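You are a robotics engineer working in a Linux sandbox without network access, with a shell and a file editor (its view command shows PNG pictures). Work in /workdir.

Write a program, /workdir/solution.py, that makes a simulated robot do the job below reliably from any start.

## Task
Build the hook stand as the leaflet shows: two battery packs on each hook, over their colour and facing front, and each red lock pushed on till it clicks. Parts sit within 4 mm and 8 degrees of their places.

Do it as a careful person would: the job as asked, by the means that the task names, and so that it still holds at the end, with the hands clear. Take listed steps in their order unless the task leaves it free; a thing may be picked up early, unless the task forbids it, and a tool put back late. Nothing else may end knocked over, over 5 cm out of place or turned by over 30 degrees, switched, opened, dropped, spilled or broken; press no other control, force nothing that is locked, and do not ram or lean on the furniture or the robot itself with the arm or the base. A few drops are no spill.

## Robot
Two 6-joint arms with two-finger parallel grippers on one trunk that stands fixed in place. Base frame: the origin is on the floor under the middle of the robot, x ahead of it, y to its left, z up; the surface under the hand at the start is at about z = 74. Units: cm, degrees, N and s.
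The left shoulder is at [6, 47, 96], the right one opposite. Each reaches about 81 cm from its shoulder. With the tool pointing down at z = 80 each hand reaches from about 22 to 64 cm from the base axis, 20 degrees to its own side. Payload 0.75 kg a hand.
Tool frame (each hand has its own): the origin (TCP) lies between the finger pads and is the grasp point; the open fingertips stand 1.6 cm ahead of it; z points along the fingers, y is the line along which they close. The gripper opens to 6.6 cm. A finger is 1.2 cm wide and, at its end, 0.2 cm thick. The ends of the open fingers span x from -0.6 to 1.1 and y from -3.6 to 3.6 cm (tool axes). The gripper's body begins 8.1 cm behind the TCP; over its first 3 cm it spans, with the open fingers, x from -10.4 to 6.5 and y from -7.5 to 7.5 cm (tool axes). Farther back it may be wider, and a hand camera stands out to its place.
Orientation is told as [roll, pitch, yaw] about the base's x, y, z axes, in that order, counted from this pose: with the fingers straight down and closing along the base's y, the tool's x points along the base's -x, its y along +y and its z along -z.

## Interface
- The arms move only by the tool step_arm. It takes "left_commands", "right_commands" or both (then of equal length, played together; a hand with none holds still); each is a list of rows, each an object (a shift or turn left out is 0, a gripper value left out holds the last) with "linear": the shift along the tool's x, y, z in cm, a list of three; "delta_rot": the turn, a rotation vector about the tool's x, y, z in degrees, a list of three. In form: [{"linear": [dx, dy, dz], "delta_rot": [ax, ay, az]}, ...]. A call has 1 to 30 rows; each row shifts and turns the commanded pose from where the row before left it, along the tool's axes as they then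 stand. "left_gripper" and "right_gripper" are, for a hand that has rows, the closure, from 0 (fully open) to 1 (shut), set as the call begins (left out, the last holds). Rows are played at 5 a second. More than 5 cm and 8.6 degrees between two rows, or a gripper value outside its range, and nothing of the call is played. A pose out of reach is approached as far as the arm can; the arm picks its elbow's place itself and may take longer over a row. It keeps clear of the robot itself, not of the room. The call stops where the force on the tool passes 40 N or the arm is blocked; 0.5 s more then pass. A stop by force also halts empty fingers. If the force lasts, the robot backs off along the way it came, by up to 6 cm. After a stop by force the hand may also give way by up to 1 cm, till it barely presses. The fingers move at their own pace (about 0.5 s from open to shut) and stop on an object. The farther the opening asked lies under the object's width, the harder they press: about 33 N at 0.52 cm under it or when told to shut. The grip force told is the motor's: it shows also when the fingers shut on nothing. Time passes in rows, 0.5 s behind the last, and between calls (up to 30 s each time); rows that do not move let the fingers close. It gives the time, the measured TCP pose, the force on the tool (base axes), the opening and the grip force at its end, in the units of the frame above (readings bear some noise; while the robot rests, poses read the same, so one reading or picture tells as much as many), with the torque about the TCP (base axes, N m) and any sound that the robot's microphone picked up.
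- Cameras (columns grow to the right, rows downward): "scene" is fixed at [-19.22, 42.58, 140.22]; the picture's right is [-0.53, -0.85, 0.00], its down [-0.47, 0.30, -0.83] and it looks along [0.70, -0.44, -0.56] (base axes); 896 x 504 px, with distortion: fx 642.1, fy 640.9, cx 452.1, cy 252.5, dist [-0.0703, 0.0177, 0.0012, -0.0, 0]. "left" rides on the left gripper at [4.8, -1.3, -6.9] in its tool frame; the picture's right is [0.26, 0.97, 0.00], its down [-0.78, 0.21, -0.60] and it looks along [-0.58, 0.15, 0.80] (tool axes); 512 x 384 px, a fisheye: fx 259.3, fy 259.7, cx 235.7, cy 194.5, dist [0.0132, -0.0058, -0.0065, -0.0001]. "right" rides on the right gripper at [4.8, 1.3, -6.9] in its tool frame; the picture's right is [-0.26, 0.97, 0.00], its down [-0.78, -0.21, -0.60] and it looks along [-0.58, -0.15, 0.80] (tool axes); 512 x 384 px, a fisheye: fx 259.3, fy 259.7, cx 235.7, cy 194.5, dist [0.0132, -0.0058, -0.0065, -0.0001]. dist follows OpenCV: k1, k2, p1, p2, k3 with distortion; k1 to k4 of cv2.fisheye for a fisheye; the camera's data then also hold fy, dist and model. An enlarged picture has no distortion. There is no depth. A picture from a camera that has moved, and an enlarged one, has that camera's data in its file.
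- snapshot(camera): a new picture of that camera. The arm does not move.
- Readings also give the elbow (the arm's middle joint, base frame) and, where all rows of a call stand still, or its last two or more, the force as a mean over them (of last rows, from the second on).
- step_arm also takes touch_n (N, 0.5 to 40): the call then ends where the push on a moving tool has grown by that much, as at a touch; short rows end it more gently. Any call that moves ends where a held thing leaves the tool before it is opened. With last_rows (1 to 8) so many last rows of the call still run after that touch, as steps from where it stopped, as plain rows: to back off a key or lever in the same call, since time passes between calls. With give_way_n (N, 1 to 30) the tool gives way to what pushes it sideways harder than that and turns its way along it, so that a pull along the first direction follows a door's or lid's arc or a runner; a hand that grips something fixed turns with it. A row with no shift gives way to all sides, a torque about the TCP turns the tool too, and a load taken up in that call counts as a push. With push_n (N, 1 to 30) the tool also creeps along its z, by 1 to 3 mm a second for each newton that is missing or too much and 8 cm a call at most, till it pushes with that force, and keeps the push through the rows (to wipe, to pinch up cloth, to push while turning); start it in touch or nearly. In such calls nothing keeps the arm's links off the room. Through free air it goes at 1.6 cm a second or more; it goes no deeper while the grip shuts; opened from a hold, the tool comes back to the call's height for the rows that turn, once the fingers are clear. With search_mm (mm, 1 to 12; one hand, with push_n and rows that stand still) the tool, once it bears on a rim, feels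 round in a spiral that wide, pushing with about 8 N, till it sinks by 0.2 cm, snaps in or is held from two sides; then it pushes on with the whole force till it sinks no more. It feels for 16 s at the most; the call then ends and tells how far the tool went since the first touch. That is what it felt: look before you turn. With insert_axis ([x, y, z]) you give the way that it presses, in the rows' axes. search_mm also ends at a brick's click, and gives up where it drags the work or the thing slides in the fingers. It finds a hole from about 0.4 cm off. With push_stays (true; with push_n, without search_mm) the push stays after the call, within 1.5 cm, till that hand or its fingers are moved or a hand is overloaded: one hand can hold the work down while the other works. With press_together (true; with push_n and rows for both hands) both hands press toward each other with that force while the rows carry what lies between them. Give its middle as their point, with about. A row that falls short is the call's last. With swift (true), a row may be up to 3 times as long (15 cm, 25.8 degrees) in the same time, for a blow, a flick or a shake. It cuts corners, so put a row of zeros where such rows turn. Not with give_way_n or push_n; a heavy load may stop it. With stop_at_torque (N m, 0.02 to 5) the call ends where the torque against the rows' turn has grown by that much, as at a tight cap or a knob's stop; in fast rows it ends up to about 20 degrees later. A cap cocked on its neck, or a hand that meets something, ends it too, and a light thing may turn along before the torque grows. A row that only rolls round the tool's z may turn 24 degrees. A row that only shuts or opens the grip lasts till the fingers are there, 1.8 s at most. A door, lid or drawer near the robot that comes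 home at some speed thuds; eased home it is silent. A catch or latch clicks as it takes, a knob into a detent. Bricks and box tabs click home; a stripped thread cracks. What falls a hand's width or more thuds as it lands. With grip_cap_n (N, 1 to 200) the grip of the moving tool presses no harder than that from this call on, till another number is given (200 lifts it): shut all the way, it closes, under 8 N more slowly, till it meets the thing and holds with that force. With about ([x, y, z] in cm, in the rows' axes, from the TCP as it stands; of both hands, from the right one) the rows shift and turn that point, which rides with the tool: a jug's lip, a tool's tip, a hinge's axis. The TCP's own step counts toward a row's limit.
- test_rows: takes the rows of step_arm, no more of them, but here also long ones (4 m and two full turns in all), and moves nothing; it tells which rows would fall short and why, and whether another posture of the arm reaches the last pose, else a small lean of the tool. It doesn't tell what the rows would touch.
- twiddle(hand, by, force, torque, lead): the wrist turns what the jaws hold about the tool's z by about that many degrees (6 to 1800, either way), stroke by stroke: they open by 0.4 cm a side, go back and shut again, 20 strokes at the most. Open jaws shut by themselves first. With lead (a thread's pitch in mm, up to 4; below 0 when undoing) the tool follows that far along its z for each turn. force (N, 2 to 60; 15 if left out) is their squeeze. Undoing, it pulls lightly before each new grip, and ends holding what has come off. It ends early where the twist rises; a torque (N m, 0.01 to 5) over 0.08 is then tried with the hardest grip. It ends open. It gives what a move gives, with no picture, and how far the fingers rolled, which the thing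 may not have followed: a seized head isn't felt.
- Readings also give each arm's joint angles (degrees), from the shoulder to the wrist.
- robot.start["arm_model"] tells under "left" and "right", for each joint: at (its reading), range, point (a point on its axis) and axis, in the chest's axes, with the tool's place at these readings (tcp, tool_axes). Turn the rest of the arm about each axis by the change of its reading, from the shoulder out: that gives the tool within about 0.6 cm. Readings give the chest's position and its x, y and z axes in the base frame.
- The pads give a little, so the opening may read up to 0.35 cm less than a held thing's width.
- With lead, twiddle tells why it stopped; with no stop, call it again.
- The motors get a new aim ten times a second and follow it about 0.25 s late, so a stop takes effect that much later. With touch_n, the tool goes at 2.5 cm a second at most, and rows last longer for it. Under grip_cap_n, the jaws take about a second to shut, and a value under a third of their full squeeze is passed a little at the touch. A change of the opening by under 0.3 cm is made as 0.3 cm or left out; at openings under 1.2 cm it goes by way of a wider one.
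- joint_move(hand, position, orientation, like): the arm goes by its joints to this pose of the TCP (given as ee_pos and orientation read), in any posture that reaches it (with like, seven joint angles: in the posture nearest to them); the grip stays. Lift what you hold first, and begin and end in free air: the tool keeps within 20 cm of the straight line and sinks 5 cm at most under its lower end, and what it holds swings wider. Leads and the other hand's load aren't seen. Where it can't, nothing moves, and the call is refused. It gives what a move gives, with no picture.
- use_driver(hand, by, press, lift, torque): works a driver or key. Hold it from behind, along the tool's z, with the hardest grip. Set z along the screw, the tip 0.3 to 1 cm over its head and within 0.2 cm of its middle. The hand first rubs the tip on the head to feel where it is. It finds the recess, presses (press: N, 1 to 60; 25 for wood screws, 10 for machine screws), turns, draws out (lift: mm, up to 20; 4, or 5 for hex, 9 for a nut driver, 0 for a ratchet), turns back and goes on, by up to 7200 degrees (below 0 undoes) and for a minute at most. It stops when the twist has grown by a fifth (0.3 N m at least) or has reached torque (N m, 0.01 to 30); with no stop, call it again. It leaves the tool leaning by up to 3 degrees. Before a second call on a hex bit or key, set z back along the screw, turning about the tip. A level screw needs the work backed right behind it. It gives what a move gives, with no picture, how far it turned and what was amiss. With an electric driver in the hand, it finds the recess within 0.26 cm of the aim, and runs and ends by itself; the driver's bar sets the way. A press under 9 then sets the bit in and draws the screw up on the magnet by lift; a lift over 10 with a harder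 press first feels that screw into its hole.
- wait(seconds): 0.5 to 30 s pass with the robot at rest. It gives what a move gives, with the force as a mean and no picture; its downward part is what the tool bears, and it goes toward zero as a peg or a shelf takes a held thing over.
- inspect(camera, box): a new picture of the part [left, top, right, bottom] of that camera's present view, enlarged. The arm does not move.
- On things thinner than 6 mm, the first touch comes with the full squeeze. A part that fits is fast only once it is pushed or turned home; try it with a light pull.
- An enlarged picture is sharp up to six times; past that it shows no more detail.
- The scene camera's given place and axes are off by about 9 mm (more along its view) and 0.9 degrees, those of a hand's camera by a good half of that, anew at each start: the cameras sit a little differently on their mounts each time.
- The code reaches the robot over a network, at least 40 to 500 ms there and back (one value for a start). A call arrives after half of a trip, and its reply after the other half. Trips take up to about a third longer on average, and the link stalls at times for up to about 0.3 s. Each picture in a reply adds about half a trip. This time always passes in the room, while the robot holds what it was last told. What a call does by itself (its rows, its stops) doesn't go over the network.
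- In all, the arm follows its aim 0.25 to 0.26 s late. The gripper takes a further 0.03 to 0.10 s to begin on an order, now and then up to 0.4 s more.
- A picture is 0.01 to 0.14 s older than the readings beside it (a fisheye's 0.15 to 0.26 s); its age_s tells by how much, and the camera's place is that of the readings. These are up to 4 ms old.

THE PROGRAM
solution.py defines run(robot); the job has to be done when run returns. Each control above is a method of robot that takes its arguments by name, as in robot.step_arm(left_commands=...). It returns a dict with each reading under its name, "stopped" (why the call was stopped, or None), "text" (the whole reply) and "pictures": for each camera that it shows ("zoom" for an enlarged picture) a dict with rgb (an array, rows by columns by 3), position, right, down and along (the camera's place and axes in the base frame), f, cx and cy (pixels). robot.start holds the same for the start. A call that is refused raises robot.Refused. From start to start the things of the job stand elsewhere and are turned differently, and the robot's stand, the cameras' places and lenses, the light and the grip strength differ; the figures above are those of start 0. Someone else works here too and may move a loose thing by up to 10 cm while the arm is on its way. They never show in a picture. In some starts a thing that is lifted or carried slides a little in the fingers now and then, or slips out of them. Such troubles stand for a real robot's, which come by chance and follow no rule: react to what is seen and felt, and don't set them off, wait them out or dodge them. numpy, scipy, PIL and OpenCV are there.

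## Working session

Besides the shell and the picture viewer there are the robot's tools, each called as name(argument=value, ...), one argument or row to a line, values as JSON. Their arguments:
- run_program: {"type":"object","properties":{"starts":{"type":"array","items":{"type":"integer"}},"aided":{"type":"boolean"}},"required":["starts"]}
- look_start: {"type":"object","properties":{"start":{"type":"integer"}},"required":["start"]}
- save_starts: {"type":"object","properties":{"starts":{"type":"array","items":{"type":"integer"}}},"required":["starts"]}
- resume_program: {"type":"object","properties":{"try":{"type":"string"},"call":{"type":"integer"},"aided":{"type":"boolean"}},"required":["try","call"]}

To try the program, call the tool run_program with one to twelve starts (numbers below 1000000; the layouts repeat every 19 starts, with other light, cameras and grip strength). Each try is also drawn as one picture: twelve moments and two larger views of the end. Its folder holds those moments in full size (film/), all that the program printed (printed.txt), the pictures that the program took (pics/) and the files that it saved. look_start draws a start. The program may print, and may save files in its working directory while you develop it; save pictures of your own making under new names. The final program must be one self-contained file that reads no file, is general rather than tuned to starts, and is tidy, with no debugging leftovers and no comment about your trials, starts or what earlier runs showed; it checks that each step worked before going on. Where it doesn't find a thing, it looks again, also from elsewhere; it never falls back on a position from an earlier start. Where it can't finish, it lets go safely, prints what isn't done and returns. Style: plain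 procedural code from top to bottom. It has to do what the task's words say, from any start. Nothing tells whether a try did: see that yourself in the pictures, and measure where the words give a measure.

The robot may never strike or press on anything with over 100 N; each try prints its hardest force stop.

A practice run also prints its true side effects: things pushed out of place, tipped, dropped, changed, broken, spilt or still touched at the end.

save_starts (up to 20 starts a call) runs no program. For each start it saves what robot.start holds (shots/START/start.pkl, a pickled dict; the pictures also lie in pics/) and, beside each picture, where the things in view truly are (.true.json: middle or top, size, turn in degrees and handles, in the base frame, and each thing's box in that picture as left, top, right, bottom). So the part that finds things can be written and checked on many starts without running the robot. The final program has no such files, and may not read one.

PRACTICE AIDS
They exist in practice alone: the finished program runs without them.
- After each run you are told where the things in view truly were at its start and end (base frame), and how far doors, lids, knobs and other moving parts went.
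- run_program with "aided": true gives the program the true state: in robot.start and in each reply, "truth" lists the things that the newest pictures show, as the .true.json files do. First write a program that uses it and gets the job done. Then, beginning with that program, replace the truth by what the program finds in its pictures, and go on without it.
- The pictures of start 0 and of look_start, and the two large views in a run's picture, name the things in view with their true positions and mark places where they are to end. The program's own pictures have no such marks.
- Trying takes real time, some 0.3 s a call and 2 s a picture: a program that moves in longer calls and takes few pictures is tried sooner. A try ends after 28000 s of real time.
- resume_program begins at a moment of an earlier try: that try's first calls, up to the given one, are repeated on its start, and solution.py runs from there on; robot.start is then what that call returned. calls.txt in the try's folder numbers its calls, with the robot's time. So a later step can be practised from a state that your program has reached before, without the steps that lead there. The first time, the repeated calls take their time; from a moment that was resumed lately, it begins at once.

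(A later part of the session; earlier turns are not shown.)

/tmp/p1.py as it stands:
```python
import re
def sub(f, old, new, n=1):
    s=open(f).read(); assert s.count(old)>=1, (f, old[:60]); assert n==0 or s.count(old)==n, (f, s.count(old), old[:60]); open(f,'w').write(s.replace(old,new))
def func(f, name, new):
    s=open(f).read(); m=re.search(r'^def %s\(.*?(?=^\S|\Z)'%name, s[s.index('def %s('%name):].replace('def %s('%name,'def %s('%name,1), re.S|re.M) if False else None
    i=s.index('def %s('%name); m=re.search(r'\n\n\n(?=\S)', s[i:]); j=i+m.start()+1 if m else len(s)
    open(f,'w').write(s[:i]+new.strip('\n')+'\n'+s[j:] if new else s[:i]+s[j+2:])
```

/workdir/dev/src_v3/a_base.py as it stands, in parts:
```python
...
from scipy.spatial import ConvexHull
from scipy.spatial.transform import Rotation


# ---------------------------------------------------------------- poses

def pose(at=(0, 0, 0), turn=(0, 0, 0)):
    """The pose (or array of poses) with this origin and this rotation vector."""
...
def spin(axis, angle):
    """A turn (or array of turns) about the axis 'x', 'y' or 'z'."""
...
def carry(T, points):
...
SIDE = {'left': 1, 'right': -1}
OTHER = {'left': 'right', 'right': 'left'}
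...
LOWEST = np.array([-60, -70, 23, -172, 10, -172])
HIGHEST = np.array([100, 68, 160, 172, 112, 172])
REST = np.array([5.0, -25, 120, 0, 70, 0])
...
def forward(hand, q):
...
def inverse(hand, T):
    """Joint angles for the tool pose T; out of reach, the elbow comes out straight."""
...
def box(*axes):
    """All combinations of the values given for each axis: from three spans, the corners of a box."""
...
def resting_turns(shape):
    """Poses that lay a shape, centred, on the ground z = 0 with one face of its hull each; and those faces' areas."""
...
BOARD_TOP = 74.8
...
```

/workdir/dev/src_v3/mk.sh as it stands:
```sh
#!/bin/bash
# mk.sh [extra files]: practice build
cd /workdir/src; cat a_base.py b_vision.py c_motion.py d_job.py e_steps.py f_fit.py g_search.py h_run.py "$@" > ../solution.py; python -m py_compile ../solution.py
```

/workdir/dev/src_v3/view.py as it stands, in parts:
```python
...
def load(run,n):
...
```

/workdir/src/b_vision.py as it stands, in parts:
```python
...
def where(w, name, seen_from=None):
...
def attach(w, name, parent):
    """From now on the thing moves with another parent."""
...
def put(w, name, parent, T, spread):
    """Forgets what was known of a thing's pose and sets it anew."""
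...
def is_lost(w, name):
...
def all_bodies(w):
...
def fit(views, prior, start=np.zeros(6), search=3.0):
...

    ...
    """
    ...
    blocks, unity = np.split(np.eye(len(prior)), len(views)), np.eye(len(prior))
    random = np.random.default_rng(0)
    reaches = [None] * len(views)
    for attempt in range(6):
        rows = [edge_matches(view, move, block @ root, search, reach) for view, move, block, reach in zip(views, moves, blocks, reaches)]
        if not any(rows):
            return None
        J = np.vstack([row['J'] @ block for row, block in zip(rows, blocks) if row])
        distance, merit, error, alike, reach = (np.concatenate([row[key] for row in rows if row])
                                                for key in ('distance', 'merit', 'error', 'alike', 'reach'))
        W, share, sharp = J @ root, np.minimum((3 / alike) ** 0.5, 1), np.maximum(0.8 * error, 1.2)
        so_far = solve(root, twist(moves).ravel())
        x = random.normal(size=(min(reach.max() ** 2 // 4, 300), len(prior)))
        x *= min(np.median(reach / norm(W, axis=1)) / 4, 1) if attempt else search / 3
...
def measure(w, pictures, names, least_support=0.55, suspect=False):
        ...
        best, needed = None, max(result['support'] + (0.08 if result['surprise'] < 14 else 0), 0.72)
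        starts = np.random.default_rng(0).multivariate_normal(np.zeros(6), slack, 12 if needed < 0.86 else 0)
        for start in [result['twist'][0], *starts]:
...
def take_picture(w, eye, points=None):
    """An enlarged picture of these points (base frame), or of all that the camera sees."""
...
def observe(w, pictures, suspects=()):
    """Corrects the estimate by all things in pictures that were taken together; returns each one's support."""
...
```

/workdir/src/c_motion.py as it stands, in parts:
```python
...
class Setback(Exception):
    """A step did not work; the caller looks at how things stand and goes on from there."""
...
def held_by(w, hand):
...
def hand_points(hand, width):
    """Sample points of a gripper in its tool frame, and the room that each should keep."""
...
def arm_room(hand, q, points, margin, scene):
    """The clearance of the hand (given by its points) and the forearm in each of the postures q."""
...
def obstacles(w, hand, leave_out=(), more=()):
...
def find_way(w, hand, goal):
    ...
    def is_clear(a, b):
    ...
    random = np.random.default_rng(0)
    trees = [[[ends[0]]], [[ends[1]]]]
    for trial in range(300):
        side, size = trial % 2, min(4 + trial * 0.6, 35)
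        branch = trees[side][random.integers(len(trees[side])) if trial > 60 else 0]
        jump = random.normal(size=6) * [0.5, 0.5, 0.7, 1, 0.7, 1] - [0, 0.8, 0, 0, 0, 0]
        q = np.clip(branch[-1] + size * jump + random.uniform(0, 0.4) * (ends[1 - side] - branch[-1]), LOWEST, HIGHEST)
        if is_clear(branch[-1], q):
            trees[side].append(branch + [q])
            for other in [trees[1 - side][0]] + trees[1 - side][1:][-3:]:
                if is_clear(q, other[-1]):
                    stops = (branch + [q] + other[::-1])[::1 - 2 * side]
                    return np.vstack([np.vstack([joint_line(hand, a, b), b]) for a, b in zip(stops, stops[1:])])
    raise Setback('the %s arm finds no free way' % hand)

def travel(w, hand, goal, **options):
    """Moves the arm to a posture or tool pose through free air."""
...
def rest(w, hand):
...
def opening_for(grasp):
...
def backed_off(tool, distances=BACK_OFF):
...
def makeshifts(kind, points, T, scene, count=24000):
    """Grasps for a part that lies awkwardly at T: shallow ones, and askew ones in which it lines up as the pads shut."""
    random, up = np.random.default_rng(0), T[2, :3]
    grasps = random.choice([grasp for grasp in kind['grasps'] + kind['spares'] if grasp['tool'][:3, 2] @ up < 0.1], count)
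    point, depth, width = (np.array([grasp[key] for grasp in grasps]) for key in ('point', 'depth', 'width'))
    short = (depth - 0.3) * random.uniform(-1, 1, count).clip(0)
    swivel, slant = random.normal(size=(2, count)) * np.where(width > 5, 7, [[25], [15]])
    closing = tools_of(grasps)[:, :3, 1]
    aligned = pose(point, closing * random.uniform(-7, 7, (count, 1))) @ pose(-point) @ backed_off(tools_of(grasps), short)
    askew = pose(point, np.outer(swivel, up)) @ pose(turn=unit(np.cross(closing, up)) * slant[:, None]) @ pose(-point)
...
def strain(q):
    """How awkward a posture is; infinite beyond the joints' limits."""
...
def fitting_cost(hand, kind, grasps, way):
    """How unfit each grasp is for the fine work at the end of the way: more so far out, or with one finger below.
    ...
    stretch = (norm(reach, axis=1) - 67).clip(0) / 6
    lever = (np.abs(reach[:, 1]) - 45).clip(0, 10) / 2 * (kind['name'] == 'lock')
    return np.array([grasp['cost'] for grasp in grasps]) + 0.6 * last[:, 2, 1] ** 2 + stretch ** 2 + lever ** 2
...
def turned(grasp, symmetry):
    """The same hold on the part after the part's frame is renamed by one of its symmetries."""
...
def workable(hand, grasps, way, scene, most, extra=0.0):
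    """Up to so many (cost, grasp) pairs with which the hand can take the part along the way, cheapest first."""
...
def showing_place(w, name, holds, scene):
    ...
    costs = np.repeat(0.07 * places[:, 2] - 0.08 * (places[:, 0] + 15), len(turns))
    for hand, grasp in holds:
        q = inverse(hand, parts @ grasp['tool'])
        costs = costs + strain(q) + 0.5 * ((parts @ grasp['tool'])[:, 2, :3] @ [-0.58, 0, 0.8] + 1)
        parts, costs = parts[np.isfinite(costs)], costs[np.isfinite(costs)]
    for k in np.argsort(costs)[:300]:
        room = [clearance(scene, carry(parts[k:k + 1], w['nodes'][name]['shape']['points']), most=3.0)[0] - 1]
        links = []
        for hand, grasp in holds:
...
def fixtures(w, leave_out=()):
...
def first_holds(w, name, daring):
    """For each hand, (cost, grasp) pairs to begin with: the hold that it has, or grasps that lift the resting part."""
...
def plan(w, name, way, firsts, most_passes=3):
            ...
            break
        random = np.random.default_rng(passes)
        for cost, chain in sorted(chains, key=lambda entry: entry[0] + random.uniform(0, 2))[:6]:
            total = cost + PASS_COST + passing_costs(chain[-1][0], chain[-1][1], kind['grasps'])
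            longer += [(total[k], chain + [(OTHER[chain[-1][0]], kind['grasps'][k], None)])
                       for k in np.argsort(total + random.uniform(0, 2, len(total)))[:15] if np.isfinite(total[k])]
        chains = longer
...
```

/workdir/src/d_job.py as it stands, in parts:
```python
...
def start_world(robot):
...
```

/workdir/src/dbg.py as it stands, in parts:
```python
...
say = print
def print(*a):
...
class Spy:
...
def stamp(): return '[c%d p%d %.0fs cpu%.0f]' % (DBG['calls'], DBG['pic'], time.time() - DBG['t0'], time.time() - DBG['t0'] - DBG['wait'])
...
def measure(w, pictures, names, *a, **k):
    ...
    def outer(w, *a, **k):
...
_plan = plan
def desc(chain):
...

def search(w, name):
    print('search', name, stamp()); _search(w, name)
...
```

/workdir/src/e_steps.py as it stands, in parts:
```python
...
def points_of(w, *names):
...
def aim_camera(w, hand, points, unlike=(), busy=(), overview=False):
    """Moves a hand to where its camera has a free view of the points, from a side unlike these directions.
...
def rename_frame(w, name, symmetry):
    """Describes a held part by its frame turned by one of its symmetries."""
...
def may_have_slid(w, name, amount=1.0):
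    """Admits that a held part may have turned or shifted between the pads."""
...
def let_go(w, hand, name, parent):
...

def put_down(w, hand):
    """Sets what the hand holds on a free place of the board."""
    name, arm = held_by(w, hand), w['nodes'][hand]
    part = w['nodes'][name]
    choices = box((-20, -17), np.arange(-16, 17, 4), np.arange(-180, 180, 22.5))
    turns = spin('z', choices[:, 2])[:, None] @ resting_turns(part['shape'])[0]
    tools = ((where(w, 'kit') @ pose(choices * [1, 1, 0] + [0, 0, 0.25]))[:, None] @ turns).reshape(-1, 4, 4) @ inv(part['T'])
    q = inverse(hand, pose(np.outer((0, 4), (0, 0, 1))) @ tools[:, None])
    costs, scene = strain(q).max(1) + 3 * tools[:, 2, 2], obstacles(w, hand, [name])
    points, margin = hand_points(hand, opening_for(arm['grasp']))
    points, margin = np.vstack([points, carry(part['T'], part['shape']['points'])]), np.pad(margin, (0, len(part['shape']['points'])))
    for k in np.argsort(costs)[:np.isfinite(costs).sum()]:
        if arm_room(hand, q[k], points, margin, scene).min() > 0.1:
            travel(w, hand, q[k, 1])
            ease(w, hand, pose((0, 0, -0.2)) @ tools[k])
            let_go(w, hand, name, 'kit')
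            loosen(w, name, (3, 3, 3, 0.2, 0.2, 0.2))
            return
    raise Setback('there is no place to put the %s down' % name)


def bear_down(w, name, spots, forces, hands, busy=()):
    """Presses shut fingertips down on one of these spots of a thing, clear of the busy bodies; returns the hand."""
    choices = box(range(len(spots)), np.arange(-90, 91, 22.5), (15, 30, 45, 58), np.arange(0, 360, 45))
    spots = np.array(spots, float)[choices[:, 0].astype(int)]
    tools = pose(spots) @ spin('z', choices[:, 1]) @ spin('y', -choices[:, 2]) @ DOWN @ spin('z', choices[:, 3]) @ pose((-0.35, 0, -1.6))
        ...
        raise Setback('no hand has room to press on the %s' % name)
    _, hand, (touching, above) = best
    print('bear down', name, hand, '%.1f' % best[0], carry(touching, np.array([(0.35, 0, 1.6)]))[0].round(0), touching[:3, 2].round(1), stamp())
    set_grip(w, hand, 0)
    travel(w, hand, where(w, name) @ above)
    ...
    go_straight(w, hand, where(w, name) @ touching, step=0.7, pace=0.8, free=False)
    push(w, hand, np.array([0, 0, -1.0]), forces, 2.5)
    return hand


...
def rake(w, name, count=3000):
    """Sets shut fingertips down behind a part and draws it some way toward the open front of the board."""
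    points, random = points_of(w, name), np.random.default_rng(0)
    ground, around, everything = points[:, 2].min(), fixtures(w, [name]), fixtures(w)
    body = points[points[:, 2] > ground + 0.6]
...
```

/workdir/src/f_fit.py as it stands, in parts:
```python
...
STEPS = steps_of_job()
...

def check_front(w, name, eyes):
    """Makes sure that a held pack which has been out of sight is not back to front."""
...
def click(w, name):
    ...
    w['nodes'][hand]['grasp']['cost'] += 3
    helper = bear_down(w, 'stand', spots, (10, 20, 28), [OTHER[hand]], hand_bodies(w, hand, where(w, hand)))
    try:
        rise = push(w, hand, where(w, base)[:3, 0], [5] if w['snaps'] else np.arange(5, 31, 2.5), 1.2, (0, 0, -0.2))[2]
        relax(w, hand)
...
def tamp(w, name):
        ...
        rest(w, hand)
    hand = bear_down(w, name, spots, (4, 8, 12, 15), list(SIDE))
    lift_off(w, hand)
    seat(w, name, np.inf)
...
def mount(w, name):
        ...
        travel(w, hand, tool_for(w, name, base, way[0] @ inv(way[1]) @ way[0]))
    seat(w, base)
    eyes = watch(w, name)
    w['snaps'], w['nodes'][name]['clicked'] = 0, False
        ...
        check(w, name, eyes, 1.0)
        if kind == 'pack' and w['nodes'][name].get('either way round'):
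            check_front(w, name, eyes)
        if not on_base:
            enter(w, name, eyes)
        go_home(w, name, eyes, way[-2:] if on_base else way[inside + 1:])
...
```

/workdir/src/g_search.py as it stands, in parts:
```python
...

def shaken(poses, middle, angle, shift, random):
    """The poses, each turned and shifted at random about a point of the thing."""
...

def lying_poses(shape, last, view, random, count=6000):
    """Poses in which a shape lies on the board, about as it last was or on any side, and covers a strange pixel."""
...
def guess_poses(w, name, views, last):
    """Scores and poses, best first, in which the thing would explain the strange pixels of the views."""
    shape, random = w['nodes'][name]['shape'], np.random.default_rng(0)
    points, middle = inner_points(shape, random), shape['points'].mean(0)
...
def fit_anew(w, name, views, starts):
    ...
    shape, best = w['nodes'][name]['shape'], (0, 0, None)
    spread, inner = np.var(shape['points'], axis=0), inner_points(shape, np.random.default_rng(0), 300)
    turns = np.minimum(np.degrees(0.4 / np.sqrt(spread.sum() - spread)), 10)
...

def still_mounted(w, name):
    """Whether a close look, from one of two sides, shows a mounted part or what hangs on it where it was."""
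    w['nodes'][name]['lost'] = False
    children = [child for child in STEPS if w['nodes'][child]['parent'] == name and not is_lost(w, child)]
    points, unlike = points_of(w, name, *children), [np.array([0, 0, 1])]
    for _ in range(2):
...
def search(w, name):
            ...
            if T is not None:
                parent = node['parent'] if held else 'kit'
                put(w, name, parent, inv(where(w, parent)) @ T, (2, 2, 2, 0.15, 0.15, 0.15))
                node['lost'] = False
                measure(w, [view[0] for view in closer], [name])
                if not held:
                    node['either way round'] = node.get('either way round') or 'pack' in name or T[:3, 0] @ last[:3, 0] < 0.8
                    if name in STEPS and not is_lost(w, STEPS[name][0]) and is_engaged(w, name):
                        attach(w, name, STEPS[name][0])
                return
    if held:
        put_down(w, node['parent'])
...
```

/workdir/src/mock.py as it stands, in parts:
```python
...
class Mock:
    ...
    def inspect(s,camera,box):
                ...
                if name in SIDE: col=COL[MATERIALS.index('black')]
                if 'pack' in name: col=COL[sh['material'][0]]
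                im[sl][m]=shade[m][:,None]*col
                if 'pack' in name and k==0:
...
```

```bash
cd /workdir/src; cat > /tmp/e3.py <<'E'
exec(open('/tmp/p1.py').read())
f='e_steps.py'
sub(f,'''def bear_down(w, name, spots, forces, hands, busy=()):
    """Presses shut fingertips down on one of these spots of a thing, clear of the busy bodies; returns the hand."""''','''def fingertip_hold(w, name, spots, hands, busy=()):
    """One of the hands, and its poses (touching, above) for setting shut fingers on a thing, near the first of these spots."""''')
sub(f,"""    _, hand, (touching, above) = best
    print('bear down', name, hand, '%.1f' % best[0], carry(touching, np.array([(0.35, 0, 1.6)]))[0].round(0), touching[:3, 2].round(1), stamp())
    set_grip""","""    print('bear down', name, best[1], '%.1f' % best[0], carry(best[2][0], np.array([(0.35, 0, 1.6)]))[0].round(0), best[2][0][:3, 2].round(1), stamp())
    return best[1:]


def bear_down(w, name, hand, poses, forces):
    touching, above = poses
    set_grip""")
sub(f,"""forces, 2.5)
    return hand
""","""forces, 2.5)
""")
f='f_fit.py'
sub(f,"""    helper = bear_down(w, 'stand', spots, (10, 20, 28), [OTHER[hand]], hand_bodies(w, hand, where(w, hand)))
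    try:
""","""    helper, poses = fingertip_hold(w, 'stand', spots, [OTHER[hand]], hand_bodies(w, hand, where(w, hand)))
    bear_down(w, 'stand', helper, poses, (10, 20, 28))
    try:
""")
sub(f,"""    hand = bear_down(w, name, spots, (4, 8, 12, 15), list(SIDE))
""","""    hand, poses = fingertip_hold(w, name, spots, list(SIDE))
    bear_down(w, name, hand, poses, (4, 8, 12, 15))
""")
f='g_search.py'
sub(f,"""                parent = node['parent'] if held else 'kit'
                put(w, name, parent, inv(where(w, parent)) @ T, (2, 2, 2, 0.15, 0.15, 0.15))
                node['lost'] = False
                measure(w, [view[0] for view in closer], [name])
                if not held:
                    node['either way round'] = node.get('either way round') or 'pack' in name or T[:3, 0] @ last[:3, 0] < 0.8
                    if name in STEPS and not is_lost(w, STEPS[name][0]) and is_engaged(w, name):
                        attach(w, name, STEPS[name][0])
                return
""","""                note_found(w, name, T, [view[0] for view in closer])
                return
""")
sub(f,"def search(",'''def note_found(w, name, T, pictures):
    """Enters a thing that has been found in the estimate, with what it rests on; a fallen hook has shed its load."""
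    node = w['nodes'][name]
    parent = node['parent'] if node['parent'] in SIDE else 'kit'
    if parent == 'kit' and ('pack' in name or T[:3, 0] @ where(w, name)[:3, 0] < 0.8):
        node['either way round'] = True
    put(w, name, parent, inv(where(w, parent)) @ T, (2, 2, 2, 0.15, 0.15, 0.15))
    node['lost'] = False
    measure(w, pictures, [name])
    if parent == 'kit' and name in STEPS and not is_lost(w, STEPS[name][0]) and is_engaged(w, name):
        attach(w, name, STEPS[name][0])
    elif 'hook' in name:
        for child in children_of(w, name):
            attach(w, child, 'kit')
            w['nodes'][child]['lost'] = True


def search(''')
sub(f,"    children = [child for child in STEPS if w['nodes'][child]['parent'] == name and not is_lost(w, child)]\n","    children = children_of(w, name)\n")
sub(f,"def still_mounted(",'''def children_of(w, name):
    return [child for child in STEPS if w['nodes'][child]['parent'] == name and not is_lost(w, child)]


def still_mounted(''')
E
python /tmp/e3.py; ./mk.sh dbg.py
cat > /tmp/t2.py <<'E'
import sys; sys.path.insert(0,'/workdir/src')
from view import *
from view import _plan
import view
LAY={0:(35.8,-5),1:(35.8,10),2:(40.8,0),3:(40.8,-5),4:(35.8,0),5:(40.8,5),7:(35.8,5),8:(40.8,-10),9:(30.8,0),10:(40.8,10),11:(30.8,-5),14:(30.8,-10),15:(30.8,5),18:(45.8,5)}
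BAR={1:(35.8,4.4,0),3:(38.7,-15.8,3),4:(31.7,-14.9,7),6:(31.7,-12.1,-9),7:(33.3,-.2,-4),10:(37.6,2.3,5),18:(41.6,-3.5,-7),9:(61.3,-9.4,1)}
def both(w,name,way):
    r=_plan(w,name,way,first_holds(w,name,False))
    if r[0]>12:
        d=_plan(w,name,way,first_holds(w,name,True))
        if d[0]<r[0]: return d[0],d[1],'DARING(%.1f) risk %.1f'%(r[0],d[1][0][1]['risk'])
    return (*r,'')
def setq(w,h,q): a=w['nodes'][h]; a['q']=q; a['tool']=forward(h,q)
OUT=[]
view.print=lambda *a: OUT.append(' '.join(map(str,a[2:-1])))
if __name__=='__main__':
  for L in map(int,sys.argv[2:]):
    w=start_world(Fake); x0,y0=LAY[L]; w['nodes']['kit']['T']=pose((x0+20,y0,74.8)); say('layout',L,LAY[L])
    if L in BAR: bx,by,a=BAR[L]; w['nodes']['crossbar']['T']=inv(where(w,'kit'))@pose((bx,by,74.0 if L==9 else 74.8),(0,0,a))
    for name,(base,goal) in STEPS.items():
        for h in SIDE: setq(w,h,REST)
        on=any(k in name for k in sys.argv[1].split(','))
        if on:
            t=time.time(); way=where(w,base)@way_in(w,name)
            cost,chain,note=both(w,name,way); t=time.time()-t
        w['nodes'][name].update(parent=base,T=goal)
        if on and 'lock' in name and chain:
            OUT.clear()
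            try: fingertip_hold(w,base,[(0,0,.28)],list(SIDE))
            except Setback as e: OUT.append('NO TAMP')
            h,g,_=chain[-1]; best=None
            for s in w['nodes'][name]['kind']['symmetries']:
                gs=[turned(g,s)]; r=workable(h,gs,way,fixtures(w,[name]),1,fitting_cost(h,w['nodes'][name]['kind'],gs,way))
                if r and (best is None or r[0][0]<best[0]): best=r[0]
            g=best[1]; T=way[-1]@g['tool']; setq(w,h,inverse(h,T)); w['nodes'][h].update(grasp=g,width=1.7)
            spots=sorted(box(-10,np.arange(-15,16,3),.6),key=lambda s:abs(s[1]-.6*where(w,name,'stand')[1,3])); t2=time.time()
            try: fingertip_hold(w,'stand',spots,[OTHER[h]],hand_bodies(w,h,T))
            except Setback as e: OUT.append('NO HOLD')
            say('  %s %.0fs %.1f %s%s dy%.0f z%s | hold %s %.0fs| tamp %s'%(name,t,cost,note,''.join(c[0][0] for c in chain),abs(T[1,3]-47*SIDE[h]),T[:3,2].round(1),OUT[1],time.time()-t2,OUT[0].split('[')[0]))
        elif on and cost>float(os.environ.get('M',0)): say('  %-14s %.1fs cost %.1f %s %s'%(name,t,cost,note,desc(chain)))
E
cd /workdir; export OMP_NUM_THREADS=1; (python /tmp/t2.py lock 18 10 8 2 > /tmp/o1 2>&1 & python /tmp/t2.py lock 14 15 9 5 > /tmp/o2 2>&1; wait); cat /tmp/o1 /tmp/o2 | sed 's/  */ /g'
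```

```text
layout 18 (45.8, 5)
 lock 1 3s 10.7 rl dy31 z[ 0.6 -0. -0.8] | hold right 2.4 [-10. -3. 1.] [ 0.7 0.3 -0.7] 0s| tamp left 0.5 
 lock 2 3s 10.7 rl dy38 z[ 0.6 -0. -0.8] | hold right 1.9 [-10. -6. 1.] [ 0.5 0.2 -0.9] 0s| tamp left 0.8 
 lock 3 0s 4.5 r dy48 z[ 0.6 0.3 -0.8] | hold left 1.8 [-10. 6. 1.] [ 0.5 0. -0.9] 1s| tamp left 1.4 
 lock 4 0s 1.9 r dy40 z[ 0.2 0.4 -0.9] | hold left 1.5 [-10. -6. 1.] [ 0.7 -0.3 -0.7] 0s| tamp right 1.0 
layout 10 (40.8, 10)
 lock 1 5s 10.3 rl dy26 z[-0. 0. -1.] | hold right 2.4 [-10. -3. 1.] [ 0.7 0.3 -0.7] 0s| tamp left 0.1 
 lock 2 5s 10.5 rl dy33 z[-0. -0.4 -0.9] | hold right 1.7 [-10. -3. 1.] [ 0.7 0.3 -0.7] 0s| tamp left 0.4 
 lock 3 5s 10.5 rl dy40 z[-0. -0.4 -0.9] | hold right 1.5 [-10. -3. 1.] [ 0.7 0.3 -0.7] 0s| tamp left 0.8 
 lock 4 0s 1.5 r dy45 z[ 0.2 0.4 -0.9] | hold left 0.8 [-10. -6. 1.] [ 0.7 0. -0.7] 1s| tamp right 0.8 
layout 8 (40.8, -10)
 lock 1 0s 3.6 r dy48 z[ 0.2 0.4 -0.9] | hold left 1.2 [-10. 12. 1.] [ 0.4 -0.4 -0.9] 0s| tamp left 0.8 
 lock 2 0s 1.7 r dy40 z[-0. 0.4 -0.9] | hold left 1.7 [-10. 9. 1.] [ 0.7 0. -0.7] 0s| tamp right 0.8 
 lock 3 0s 1.7 r dy33 z[-0. 0.4 -0.9] | hold left 2.2 [-10. 0. 1.] [ 0.5 -0.5 -0.7] 0s| tamp right 0.4 
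 lock 4 0s 1.4 r dy25 z[-0.2 0.4 -0.9] | hold left 2.7 [-10. 0. 1.] [ 0.5 -0.5 -0.7] 0s| tamp right 0.1 
layout 2 (40.8, 0)
 lock 1 5s 10.6 rl dy35 z[-0. -0.4 -0.9] | hold right 0.9 [-10. 6. 1.] [ 0.7 0.3 -0.7] 0s| tamp left 0.4 
 lock 2 2s 9.0 r dy50 z[ 0.4 0.3 -0.9] | hold left 1.8 [-10. 9. 1.] [ 0.7 0. -0.7] 1s| tamp left 0.8 
 lock 3 0s 1.6 r dy43 z[ 0.2 0.4 -0.9] | hold left 1.1 [-10. 0. 1.] [ 0.7 0. -0.7] 0s| tamp right 0.8 
 lock 4 0s 1.7 r dy35 z[-0. 0.4 -0.9] | hold left 1.4 [-10. -6. 1.] [ 0.7 -0.3 -0.7] 0s| tamp right 0.4 
layout 14 (30.8, -10)
 lock 1 0s 3.4 r dy48 z[-0. 0.4 -0.9] | hold left 0.4 [-10. 6. 1.] [ 0.5 0. -0.9] 0s| tamp left 0.4 
 lock 2 0s 1.5 r dy41 z[-0. 0. -1.] | hold left 1.4 [-10. 3. 1.] [ 0.7 0. -0.7] 1s| tamp right 0.1 
 lock 3 0s 1.3 r dy33 z[-0.2 0. -1. ] | hold left 1.7 [-10. 0. 1.] [ 0.7 -0.3 -0.7] 0s| tamp right 0.1 
 lock 4 0s 1.2 r dy26 z[-0.2 0. -1. ] | hold left 1.7 [-10. -6. 1.] [ 0.5 -0.5 -0.7] 0s| tamp right 0.1 
layout 15 (30.8, 5)
 lock 1 8s 10.3 rl dy31 z[-0.2 0. -1. ] | hold right 0.9 [-10. 3. 1.] [ 0.5 0.2 -0.9] 0s| tamp left 0.1 
 lock 2 10s 10.4 rl dy38 z[-0. 0. -1.] | hold right 0.7 [-10. 3. 1.] [ 0.5 0.2 -0.9] 0s| tamp left 0.1 
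 lock 3 0s 3.7 r dy48 z[-0. 0.4 -0.9] | hold left 1.0 [-10. -6. 1.] [ 0.5 -0.2 -0.9] 1s| tamp left 0.4 
 lock 4 0s 1.4 r dy40 z[-0.2 0.4 -0.9] | hold left 1.0 [-10. -6. 1.] [ 0.7 0. -0.7] 1s| tamp right 0.1 
layout 9 (30.8, 0)
 lock 1 11s 10.5 rl dy36 z[-0. 0. -1.] | hold right 0.7 [-10. 3. 1.] [ 0.5 0. -0.9] 0s| tamp left 0.1 
 lock 2 2s 8.5 r dy50 z[-0. 0.4 -0.9] | hold left 1.2 [-10. -3. 1.] [ 0.5 0. -0.9] 1s| tamp left 0.4 
 lock 3 0s 1.7 r dy43 z[-0. 0.4 -0.9] | hold left 1.0 [-10. -6. 1.] [ 0.5 -0.2 -0.9] 1s| tamp right 0.4 
 lock 4 0s 1.4 r dy35 z[-0.2 0.4 -0.9] | hold left 0.9 [-10. -6. 1.] [ 0.7 0. -0.7] 0s| tamp right 0.1 
layout 5 (40.8, 5)
 lock 1 6s 10.5 rl dy30 z[-0. -0.4 -0.9] | hold right 1.6 [-10. 0. 1.] [ 0.7 0.3 -0.7] 0s| tamp left 0.4 
 lock 2 5s 10.5 rl dy38 z[-0. -0.4 -0.9] | hold right 1.1 [-10. 0. 1.] [ 0.7 0.3 -0.7] 0s| tamp left 0.5 
 lock 3 0s 3.8 r dy48 z[ 0.2 0.4 -0.9] | hold left 1.1 [-10. 0. 1.] [ 0.7 0. -0.7] 1s| tamp left 0.8 
 lock 4 0s 1.7 r dy40 z[ 0.2 0.4 -0.9] | hold left 0.9 [-10. -6. 1.] [ 0.7 0. -0.7] 0s| tamp right 0.8 
```

```bash
cd /workdir/src; sed -i 's|\.clip(0, 10) / 2 \* (kind|.clip(0, 10) / 1.6 * (kind|' c_motion.py; ./mk.sh dbg.py; cd ..; export OMP_NUM_THREADS=1; (timeout 570 python src/mock.py 10 slide:hook_2 drop:orange_pack_1 drop:lock_2 > /tmp/o1 2>&1 & timeout 570 python src/mock.py 9 slide:teal_pack_1 drop:hook_3 nudge:lock_3 > /tmp/o2 2>&1; wait); tail -n 12 /tmp/o1 /tmp/o2 | cut -c1-200; grep -hE "SETBACK|votes|still m|plan lock 1" runs/mock_start10/log.txt runs/mock_start9/log.txt | cut -c1-190
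```

```text
==> /tmp/o1 <==
EVENT slide hook 2
EVENT drop orange pack 1
Not done: orange pack 1, purple pack 1, green pack 1, teal pack 2, orange pack 2, purple pack 2, green pack 2, lock 1, lock 2, lock 3, lock 4 (the left arm finds no free way). [c448 p234 163s cpu134]
truly off: ['orange pack 1', 'purple pack 1', 'green pack 1'] unused [['drop', 'lock 2']]

==> /tmp/o2 <==
EVENT drop hook 3
EVENT slide teal pack 1
EVENT nudge lock 3
The hook stand is built. [c1188 p623 323s cpu246]
truly off: [] unused []
SETBACK the left arm cannot reach there [c160 p82 47s cpu37] [2.1, np.float64(0.41967295192689563)]
SETBACK the left arm stopped: the held thing left the tool [c422 p220 123s cpu97] [0, 3.7]
   votes -1.62 alike -0.12
SETBACK the left arm finds no free way [c448 p234 144s cpu116] [np.float64(5.673577190587662), 3.7]
SETBACK the left arm finds no free way [c448 p234 146s cpu118] [np.float64(5.673577190587662), 3.7]
SETBACK the left arm finds no free way [c448 p234 148s cpu119] [np.float64(5.673577190587662), 3.7]
SETBACK the left arm finds no free way [c448 p234 149s cpu121] [np.float64(5.673577190587662), 3.7]
SETBACK the left arm finds no free way [c448 p234 151s cpu123] [np.float64(5.673577190587662), 3.7]
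SETBACK the left arm finds no free way [c448 p234 153s cpu124] [np.float64(5.673577190587662), 3.7]
SETBACK the left arm finds no free way [c448 p234 154s cpu126] [np.float64(5.673577190587662), 3.7]
SETBACK the left arm finds no free way [c448 p234 156s cpu128] [np.float64(5.673577190587662), 3.7]
SETBACK the left arm finds no free way [c448 p234 158s cpu129] [np.float64(5.673577190587662), 3.7]
SETBACK the crossbar is not where it was thought to be [c40 p16 13s cpu12] [6.6, 0.0]
SETBACK the right arm stopped: the held thing left the tool [c225 p112 52s cpu38] [6.4, 0]
SETBACK the teal pack 1 has turned in the fingers [c361 p186 87s cpu64] [np.float64(5.550914876591219), 3.7]
   votes -0.24 alike -0.15
SETBACK the orange pack 2 is not where it was thought to be [c640 p344 151s cpu108] [np.float64(5.555229344561849), 6.6]
SETBACK there is no place to put the orange pack 2 down [c659 p358 162s cpu119] [np.float64(5.555229344561849), 6.6]
SETBACK there is no place to put the orange pack 2 down [c679 p372 174s cpu129] [np.float64(5.555229344561849), 6.6]
SETBACK the orange pack 2 is nowhere to be seen [c702 p385 185s cpu139] [6.6, 6.6]
   votes 0.71 alike 0.15
front votes [np.float64(0.0), 0, 0] [c738 p405 196s cpu149]
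plan lock 1 10.4 r pt[0,0,0] z[0,0,-1] y[1,0,0] > l pt[-0.1,0,0] z[0,0,1] y[0,1,0] @[36,12,91] width 6.60 [c880 p488 241s cpu183]
plan lock 1 9.9 r pt[0,0,0] z[0,0,-1] y[1,0,0] > l pt[-0.1,0,0] z[-0.2,0.7,0.7] y[0,0.7,0.7] @[36,12,91] width 1.97 [c896 p495 246s cpu187]
plan lock 1 0.3 l pt[-0.1,0,0] z[-0.2,0.7,0.7] y[0,0.7,0.7] width 1.80 [c916 p504 249s cpu189]
SETBACK the lock 3 is not where it was thought to be [c1043 p558 287s cpu220] [5.1, 3.4999999999999996]
```

```bash
cd /workdir; grep -n -B8 -m1 "finds no free" runs/mock_start10/log.txt | cut -c1-200; grep -n -B6 -A22 -m1 "orange pack 2 is not where" runs/mock_start9/log.txt | cut -c1-170
```

```text
61-search orange pack 1 [c427 p223 125s cpu98]
62-   patch 0 2 0.82 [-101.66  -95.1   -82.69  -13.8    24.51    2.87] 1 [c430 p225 127s cpu99]
63-   identify orange pack 1 5.4 1.00 5.4 1.00 ev 0.98 [ 73.89  66.27 -73.56 -13.09  23.21   0.85]
64-   votes -1.62 alike -0.12
65-found orange pack 1 on kit at [47.71 33.22 75.64] x [-0.  0.  1.] z [-0.1 -1.   0. ] None [c433 p227 130s cpu103]
66-plan orange pack 1 inf NONE  [c433 p227 130s cpu103]
67-plan orange pack 1 18.3 l pt[0,0,3.4] z[-0.7,0,-0.7] y[0,1,0] > r pt[0,0,0] z[0.3,0,1] y[0,1,0] @[45,-4,90] > l pt[0,0,3.4] z[1,0,-0.3] y[0,1,0] @[46,-4,84] width 1.70 DARING 2.6 [c433 p227 137s cp
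68-plan orange pack 1 11.9 l pt[0,0,3.4] z[-0.7,0,-0.7] y[0,1,0.1] > r pt[0,0,-3.4] z[0.3,0,1] y[0,1,0] @[46,-2,84] > l pt[0,0,3.4] z[1,0,-0.3] y[0,1,0] @[46,-2,84] width 5.67 DARING 2.6 [c448 p234 14
69:SETBACK the left arm finds no free way [c448 p234 144s cpu116] [np.float64(5.673577190587662), 3.7]
92-plan teal pack 2 0.4 l pt[0,0,3.4] z[0,0,-1] y[0,1,0] width 5.55 [c592 p316 139s cpu100]
93-entered [-0.01 -0.01  0.  ]
94-placed [-0.01  0.06  0.03  0.02  0.01  0.08]
95-final [-0.07  0.66  0.14 -0.05 -0.02  0.07] 0.80
96-== teal pack 2 [c623 p337 147s cpu105]
97-plan orange pack 2 1.3 l pt[0,0,3.4] z[0.5,0,-0.9] y[0,1,0] width 6.60 [c623 p337 147s cpu105]
98:SETBACK the orange pack 2 is not where it was thought to be [c640 p344 151s cpu108] [np.float64(5.555229344561849), 6.6]
99-== setback orange pack 2 [c640 p344 151s cpu108]
100-search orange pack 2 [c644 p347 152s cpu109]
101-   patch 0 3 0.56 [ 70.16  63.11 -92.36  -8.41  45.53  19.51] 1 [c649 p350 154s cpu111]
102-   patch 0 3 0.55 [ 65.69  76.02 -80.64  -8.98  45.41  19.97] 1 [c655 p355 158s cpu115]
103-SETBACK there is no place to put the orange pack 2 down [c659 p358 162s cpu119] [np.float64(5.555229344561849), 6.6]
104-== setback orange pack 2 [c659 p358 162s cpu119]
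105-search orange pack 2 [c664 p361 163s cpu120]
106-   patch 0 3 0.46 [  32.78   65.09 -163.38   -8.69   46.44   19.8 ] 1 [c669 p364 165s cpu121]
107-   patch 0 3 0.45 [  80.51   36.26 -123.77   -9.03   45.19   19.89] 1 [c675 p369 169s cpu125]
108-SETBACK there is no place to put the orange pack 2 down [c679 p372 174s cpu129] [np.float64(5.555229344561849), 6.6]
109-== setback orange pack 2 [c679 p372 174s cpu129]
110-search orange pack 2 [c684 p375 175s cpu130]
111-   patch 0 3 0.60 [  13.12 -105.66 -141.24   -6.5    45.34   17.13] 1 [c689 p378 177s cpu132]
112-   identify orange pack 2 0.3 0.53 0.3 0.53 ev 0.73 [ 12.53 127.37 121.5   -3.66  44.37  14.23]
113-   patch 0 3 0.45 [-69.06  31.66 114.52  -8.53  45.46  19.86] 1 [c695 p383 181s cpu136]
114-   identify orange pack 2 0.7 0.55 0.7 0.56 ev 0.92 [  4.9  124.82 117.66  -5.8   44.83  16.4 ]
115-SETBACK the orange pack 2 is nowhere to be seen [c702 p385 185s cpu139] [6.6, 6.6]
116-== setback orange pack 2 [c702 p385 185s cpu139]
117-search orange pack 2 [c708 p388 186s cpu140]
118-   patch 0 2 0.91 [-27.21 -23.05 -88.53 -20.5   16.78   4.31] 1 [c711 p390 188s cpu142]
119-   identify orange pack 2 5.9 0.99 5.9 0.99 ev 0.99 [-19.8  -19.87 -89.02 -20.29  17.08   4.22]
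120-   votes 0.71 alike 0.15
```

```bash
cd /workdir; grep -E "^p(338|340|342|343|345|346) " runs/mock_start9/fits.txt | sed -E 's/(hook|lock|teal|green|purple|crossbar)[0-9]? [^;]*;? ?//g' | cut -c1-200; python src/view.py mock_start9 pre 0.5 4 342 343 344 348 349 350 352 353 >/dev/null
```

```text
p338 ls: kit 124 0.99 (0.0,0.01,s0); stand 31 0.98 (0.0,0.00,s0); orange2 86 0.94 (0.3,0.02,s0)
p340 ls: kit 117 0.99 (0.0,0.00,s0); stand 31 0.98 (0.0,0.00,s0); orange2 79 0.79 (0.3,0.02,s0)
p342 l: kit 52 0.99 (0.0,0.00,s0); orange2 81 0.61 (0.2,0.01,s0)
p343 ls: kit 111 0.99 (0.0,0.00,s0); stand 27 0.98 (0.0,0.00,s0); orange2 97 0.59 (0.3,0.02,s0)
p345 s: kit 127 0.99 (0.0,0.00,s0); stand 154 0.99 (0.0,0.00,s0); orange1 19 0.86 (0.0,0.01,s0); 
p346 s: kit 78 0.99 (0.0,0.00,s0); stand 140 0.99 (0.0,0.00,s0); orange1 27 0.83 (0.0,0.01,s0); 
```

View /tmp/a.png

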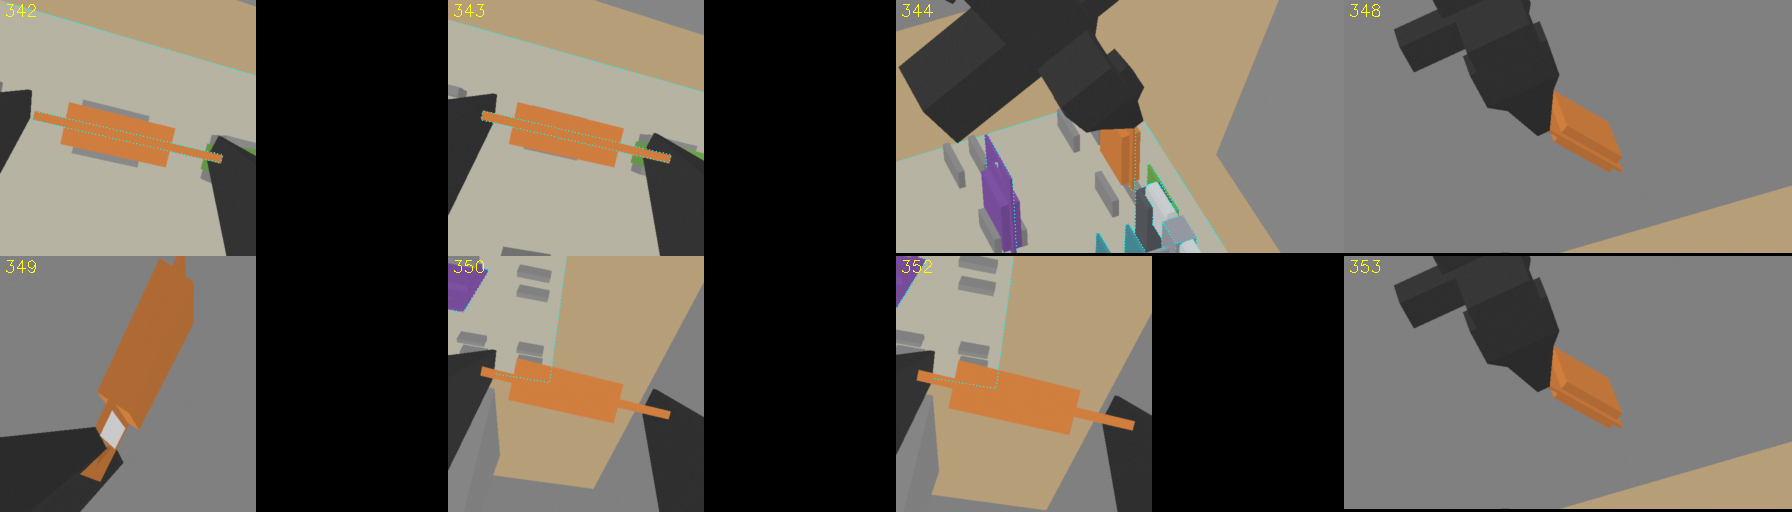

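```bash
cd /workdir/src; cat > /tmp/e4.py <<'E'
exec(open('/tmp/p1.py').read())
f='c_motion.py'
sub(f,"""    random = np.random.default_rng(0)
    trees = [[[ends[0]]], [[ends[1]]]]
    for trial in range(300):
        side, size = trial % 2, min(4 + trial * 0.6, 35)
        branch = trees[side][random.integers(len(trees[side])) if trial > 60 else 0]
        jump = random.normal(size=6) * [0.5, 0.5, 0.7, 1, 0.7, 1] - [0, 0.8, 0, 0, 0, 0]
        q = np.clip(branch[-1] + size * jump + random.uniform(0, 0.4) * (ends[1 - side] - branch[-1]), LOWEST, HIGHEST)
        if is_clear(branch[-1], q):
""","""    trees = [[[ends[0]]], [[ends[1]]]]
    for trial in range(500):
        side, size = trial % 2, min(4 + trial * 0.6, 35)
        branch = trees[side][RANDOM.choice([RANDOM.integers(len(trees[side])), -1]) if trial > 50 else 0]
        tool = forward(hand, branch[-1])
        if trial > 50 and tool[2, 3] < BOARD_TOP + 22 and RANDOM.random() < 0.6:
            q = inverse(hand, pose(RANDOM.normal((0, 0, 3), 1.2)) @ backed_off(tool, RANDOM.uniform(0, 2)))
        else:
            jump = RANDOM.normal(size=6) * [0.5, 0.5, 0.7, 1, 0.7, 1] - [0, 0.8, 0, 0, 0, 0]
            q = branch[-1] + size * jump + RANDOM.uniform(0, 0.4) * (ends[1 - side] - branch[-1])
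        q = np.clip(q, LOWEST, HIGHEST)
        if is_clear(branch[-1], q):
""")
sub(f,"""    random, up = np.random.default_rng(0), T[2, :3]
    grasps = random.choice""","""    up = T[2, :3]
    grasps = RANDOM.choice""")
sub(f,"""    short = (depth - 0.3) * random.uniform(-1, 1, count).clip(0)
    swivel, slant = random.normal""","""    short = (depth - 0.3) * RANDOM.uniform(-1, 1, count).clip(0)
    swivel, slant = RANDOM.normal""")
sub(f,"closing * random.uniform","closing * RANDOM.uniform")
sub(f,"""        random = np.random.default_rng(passes)
""","")
sub(f,"entry[0] + random.uniform","entry[0] + RANDOM.uniform")
sub(f,"total + random.uniform","total + RANDOM.uniform")
sub(f,"""    for hand, grasp in holds:
        q = inverse(hand, parts @ grasp['tool'])
        costs = costs + strain(q) + 0.5 * ((parts @ grasp['tool'])[:, 2, :3] @ [-0.58, 0, 0.8] + 1)
        parts, costs = parts[np.isfinite(costs)], costs[np.isfinite(costs)]
    for k in np.argsort(costs)[:300]:
""","""    for hand, grasp in holds:
        left = np.isfinite(costs)
        tools = parts[left] @ grasp['tool']
        costs[left] += strain(inverse(hand, tools)) + 0.5 * (tools[:, 2, :3] @ [-0.58, 0, 0.8] + 1)
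    best = np.take_along_axis(np.arange(len(costs)).reshape(len(places), -1), np.argsort(costs.reshape(len(places), -1))[:, :12], 1).ravel()
    for k in best[np.argsort(costs[best])[:np.isfinite(costs[best]).sum()]]:
""")
sub('a_base.py',"""from scipy.spatial.transform import Rotation

""","""from scipy.spatial.transform import Rotation

RANDOM = np.random.default_rng(0)

""")
f='e_steps.py'
func(f,'put_down','''
def put_down(w, hand):
    """Sets what the hand holds on a free place of the board, if possible on a side that it will stay on."""
    name, arm = held_by(w, hand), w['nodes'][hand]
    part = w['nodes'][name]
    steady, _ = resting_turns(part['shape'])
    others = pose(turn=Rotation.random(20, RANDOM).as_rotvec(degrees=True)) @ pose(-part['shape']['points'].mean(0))
    others[:, 2, 3] -= carry(others, part['shape']['points'])[..., 2].min(1)
    choices = box((-19, -16), np.arange(-16, 17, 4), np.arange(-180, 180, 30))
    turns = spin('z', choices[:, 2])[:, None] @ np.concatenate([steady, others])
    tools = ((where(w, 'kit') @ pose(choices * [1, 1, 0] + [0, 0, 0.25]))[:, None] @ turns).reshape(-1, 4, 4) @ inv(part['T'])
    q = inverse(hand, pose(np.outer((0, 4), (0, 0, 1))) @ tools[:, None])
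    costs = strain(q).max(1) + 3 * tools[:, 2, 2] + np.tile(np.repeat((0, 6), (len(steady), len(others))), len(choices))
    scene, (points, margin) = obstacles(w, hand, [name]), hand_points(hand, opening_for(arm['grasp']))
    points, margin = np.vstack([points, carry(part['T'], part['shape']['points'])]), np.pad(margin, (0, len(part['shape']['points'])))
    for k in np.argsort(costs)[:np.isfinite(costs).sum()]:
        if arm_room(hand, q[k], points, margin, scene).min() > 0.1:
            travel(w, hand, q[k, 1])
            ease(w, hand, pose((0, 0, -0.2)) @ tools[k])
            let_go(w, hand, name, 'kit')
            rest(w, hand)
            part['lost'] = True
            return
    raise Setback('there is no place to put the %s down' % name)
''')
sub(f,"    points, random = points_of(w, name), np.random.default_rng(0)\n","    points = points_of(w, name)\n")
s=open(f).read().replace('random.normal','RANDOM.normal').replace('random.uniform','RANDOM.uniform').replace('random.choice','RANDOM.choice'); open(f,'w').write(s)
f='g_search.py'
s=open(f).read()
s=s.replace(", random = w['nodes'][name]['shape'], np.random.default_rng(0)"," = w['nodes'][name]['shape']").replace('inner_points(shape, np.random.default_rng(0), 300)','inner_points(shape, 300)')
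s=s.replace(', random)',')').replace(', random, count',', count').replace('random.normal','RANDOM.normal').replace('random.uniform','RANDOM.uniform').replace('random.choice','RANDOM.choice'); open(f,'w').write(s)
f='b_vision.py'
sub(f,"    random = np.random.default_rng(0)\n","")
sub(f,"x = random.normal","x = RANDOM.normal")
sub(f,"np.random.default_rng(0).multivariate","RANDOM.multivariate")
f='f_fit.py'
func(f,'check_front','''
def check_front(w, name):
    """Makes sure that a held pack which has been out of sight is not back to front."""
    hand, T = w['nodes'][name]['parent'], where(w, name)
    band = carry(T, box(0, np.linspace(-2.2, 2.2, 5), (1.8, 2.4)))
    eyes = [hand, 'scene'] + [OTHER[hand]] * aim_camera(w, OTHER[hand], band, T[:3, 1:3].T)
    pictures = [take_picture(w, eye, points_of(w, name)) for eye in eyes]
    may_have_slid(w, name)
    seen = observe(w, pictures, [name]).get(name, 0) > 0.6
    others = [body for body in all_bodies(w) if body[0] != name]
    views = [(picture, where(w, picture['camera']), others) for picture in pictures]
    print('front votes', [round(float(front_votes(name, where(w, name), [v])), 2) for v in views], stamp())
    if seen and front_votes(name, where(w, name), views) < -0.15:
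        rename_frame(w, name, spin('z', 180))
        raise Setback('the %s is back to front' % name)
''')
sub(f,"""        if kind == 'pack' and w['nodes'][name].get('either way round'):
            check_front(w, name, eyes)
""","")
sub(f,"""    seat(w, base)
    eyes = watch""","""        if kind == 'pack' and w['nodes'][name].get('either way round'):
            check_front(w, name)
    seat(w, base)
    eyes = watch""")
sub('h_run.py',"""                    put_down(w, hand)
                    rest(w, hand)
""","""                    put_down(w, hand)
""")
sub('mock.py',"                if 'pack' in name: col=COL[sh['material'][0]]\n","                if 'pack' in name: col=COL[sh['material'][0]]*(1 if k<4 else .6)+(0 if k<4 else .12)\n")
E
python /tmp/e4.py; grep -n "random" *.py | grep -v "^mock\|^x_\|^dbg"; ./mk.sh dbg.py; cd ..; export OMP_NUM_THREADS=1; (timeout 570 python src/mock.py 10 slide:hook_2 drop:orange_pack_1 drop:lock_2 > /tmp/o1 2>&1 & timeout 570 python src/mock.py 14 slide:teal_pack_1 drop:hook_3 drop:green_pack_2 drop:lock_3 > /tmp/o2 2>&1; wait); tail -n 12 /tmp/o1 /tmp/o2 | cut -c1-200; grep -hE "SETBACK|votes|still m|plan lock 1" runs/mock_start10/log.txt runs/mock_start14/log.txt | sed 's/\[np.fl.*//' | cut -c1-190 | head -40
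```

```text
a_base.py:16:RANDOM = np.random.default_rng(0)
c_motion.py:177:        if trial > 50 and tool[2, 3] < BOARD_TOP + 22 and RANDOM.random() < 0.6:
c_motion.py:377:    turns = pose(turn=Rotation.random(1500, 0).as_rotvec(degrees=True))
e_steps.py:151:    others = pose(turn=Rotation.random(20, RANDOM).as_rotvec(degrees=True)) @ pose(-part['shape']['points'].mean(0))
g_search.py:67:    """The poses, each turned and shifted at random about a point of the thing."""
==> /tmp/o1 <==
EVENT drop orange pack 1
EVENT drop lock 2
The hook stand is built. [c1162 p591 293s cpu222]
truly off: [] unused [['slide', 'hook 2']]

==> /tmp/o2 <==
EVENT drop hook 3
EVENT slide teal pack 1
EVENT drop green pack 2
EVENT drop lock 3
The hook stand is built. [c1168 p587 298s cpu221]
truly off: [] unused []
SETBACK the left arm stopped: the held thing left the tool [c364 p192 81s cpu59] [0, 3.7]
   votes 0.80 alike -0.15
front votes [0.49, 0.0, 0.66] [c395 p209 90s cpu66]
plan lock 1 10.2 r pt[0,0,0] z[0,0,-1] y[1,0,0] > l pt[-0.1,0,0] z[0,0,1] y[0,1,0] @[46,-2,91] width 6.60 [c762 p416 171s cpu122]
plan lock 1 9.7 r pt[0,0,0] z[0,0,-1] y[1,0,0] > l pt[-0.1,0,0] z[-0.2,0,1] y[0,1,0] @[42,-2,91] width 1.95 [c779 p423 174s cpu124]
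plan lock 1 0.3 l pt[-0.1,0,0] z[-0.2,0,1] y[0,1,0] width 1.76 [c798 p432 180s cpu128]
SETBACK the right arm stopped: the held thing left the tool [c861 p457 194s cpu139] [5.1, 0]
SETBACK the lock 2 is not where it was thought to be [c902 p479 223s cpu166] [3.7, np.float64(1.7747429756704036)]
SETBACK the right arm stopped: the held thing left the tool [c195 p96 38s cpu26] [6.6, 0]
SETBACK the teal pack 1 has turned in the fingers [c340 p171 69s cpu48] 
   votes -0.29 alike -0.15
SETBACK the left arm stopped: the held thing left the tool [c772 p412 172s cpu121] [0, 6.6]
   votes -2.01 alike -0.14
front votes [0.14, 0.18, 0.82] [c825 p438 190s cpu136]
plan lock 1 4.5 r pt[-0.1,0,0] z[0,0,-1] y[0,1,0] width 6.60 [c855 p459 199s cpu142]
plan lock 1 3.2 r pt[-0.1,0,0] z[0,0,-1] y[0,1,0] width 1.76 [c872 p466 204s cpu146]
SETBACK the right arm stopped: the held thing left the tool [c1001 p516 238s cpu172] [0.0, 0]
SETBACK no hand can take the lock 3 to its place [c1035 p530 261s cpu192] [1.7, 5.300000000000001]
SETBACK the left arm finds no free way [c1164 p587 298s cpu221] [0.0, 5.1]
```

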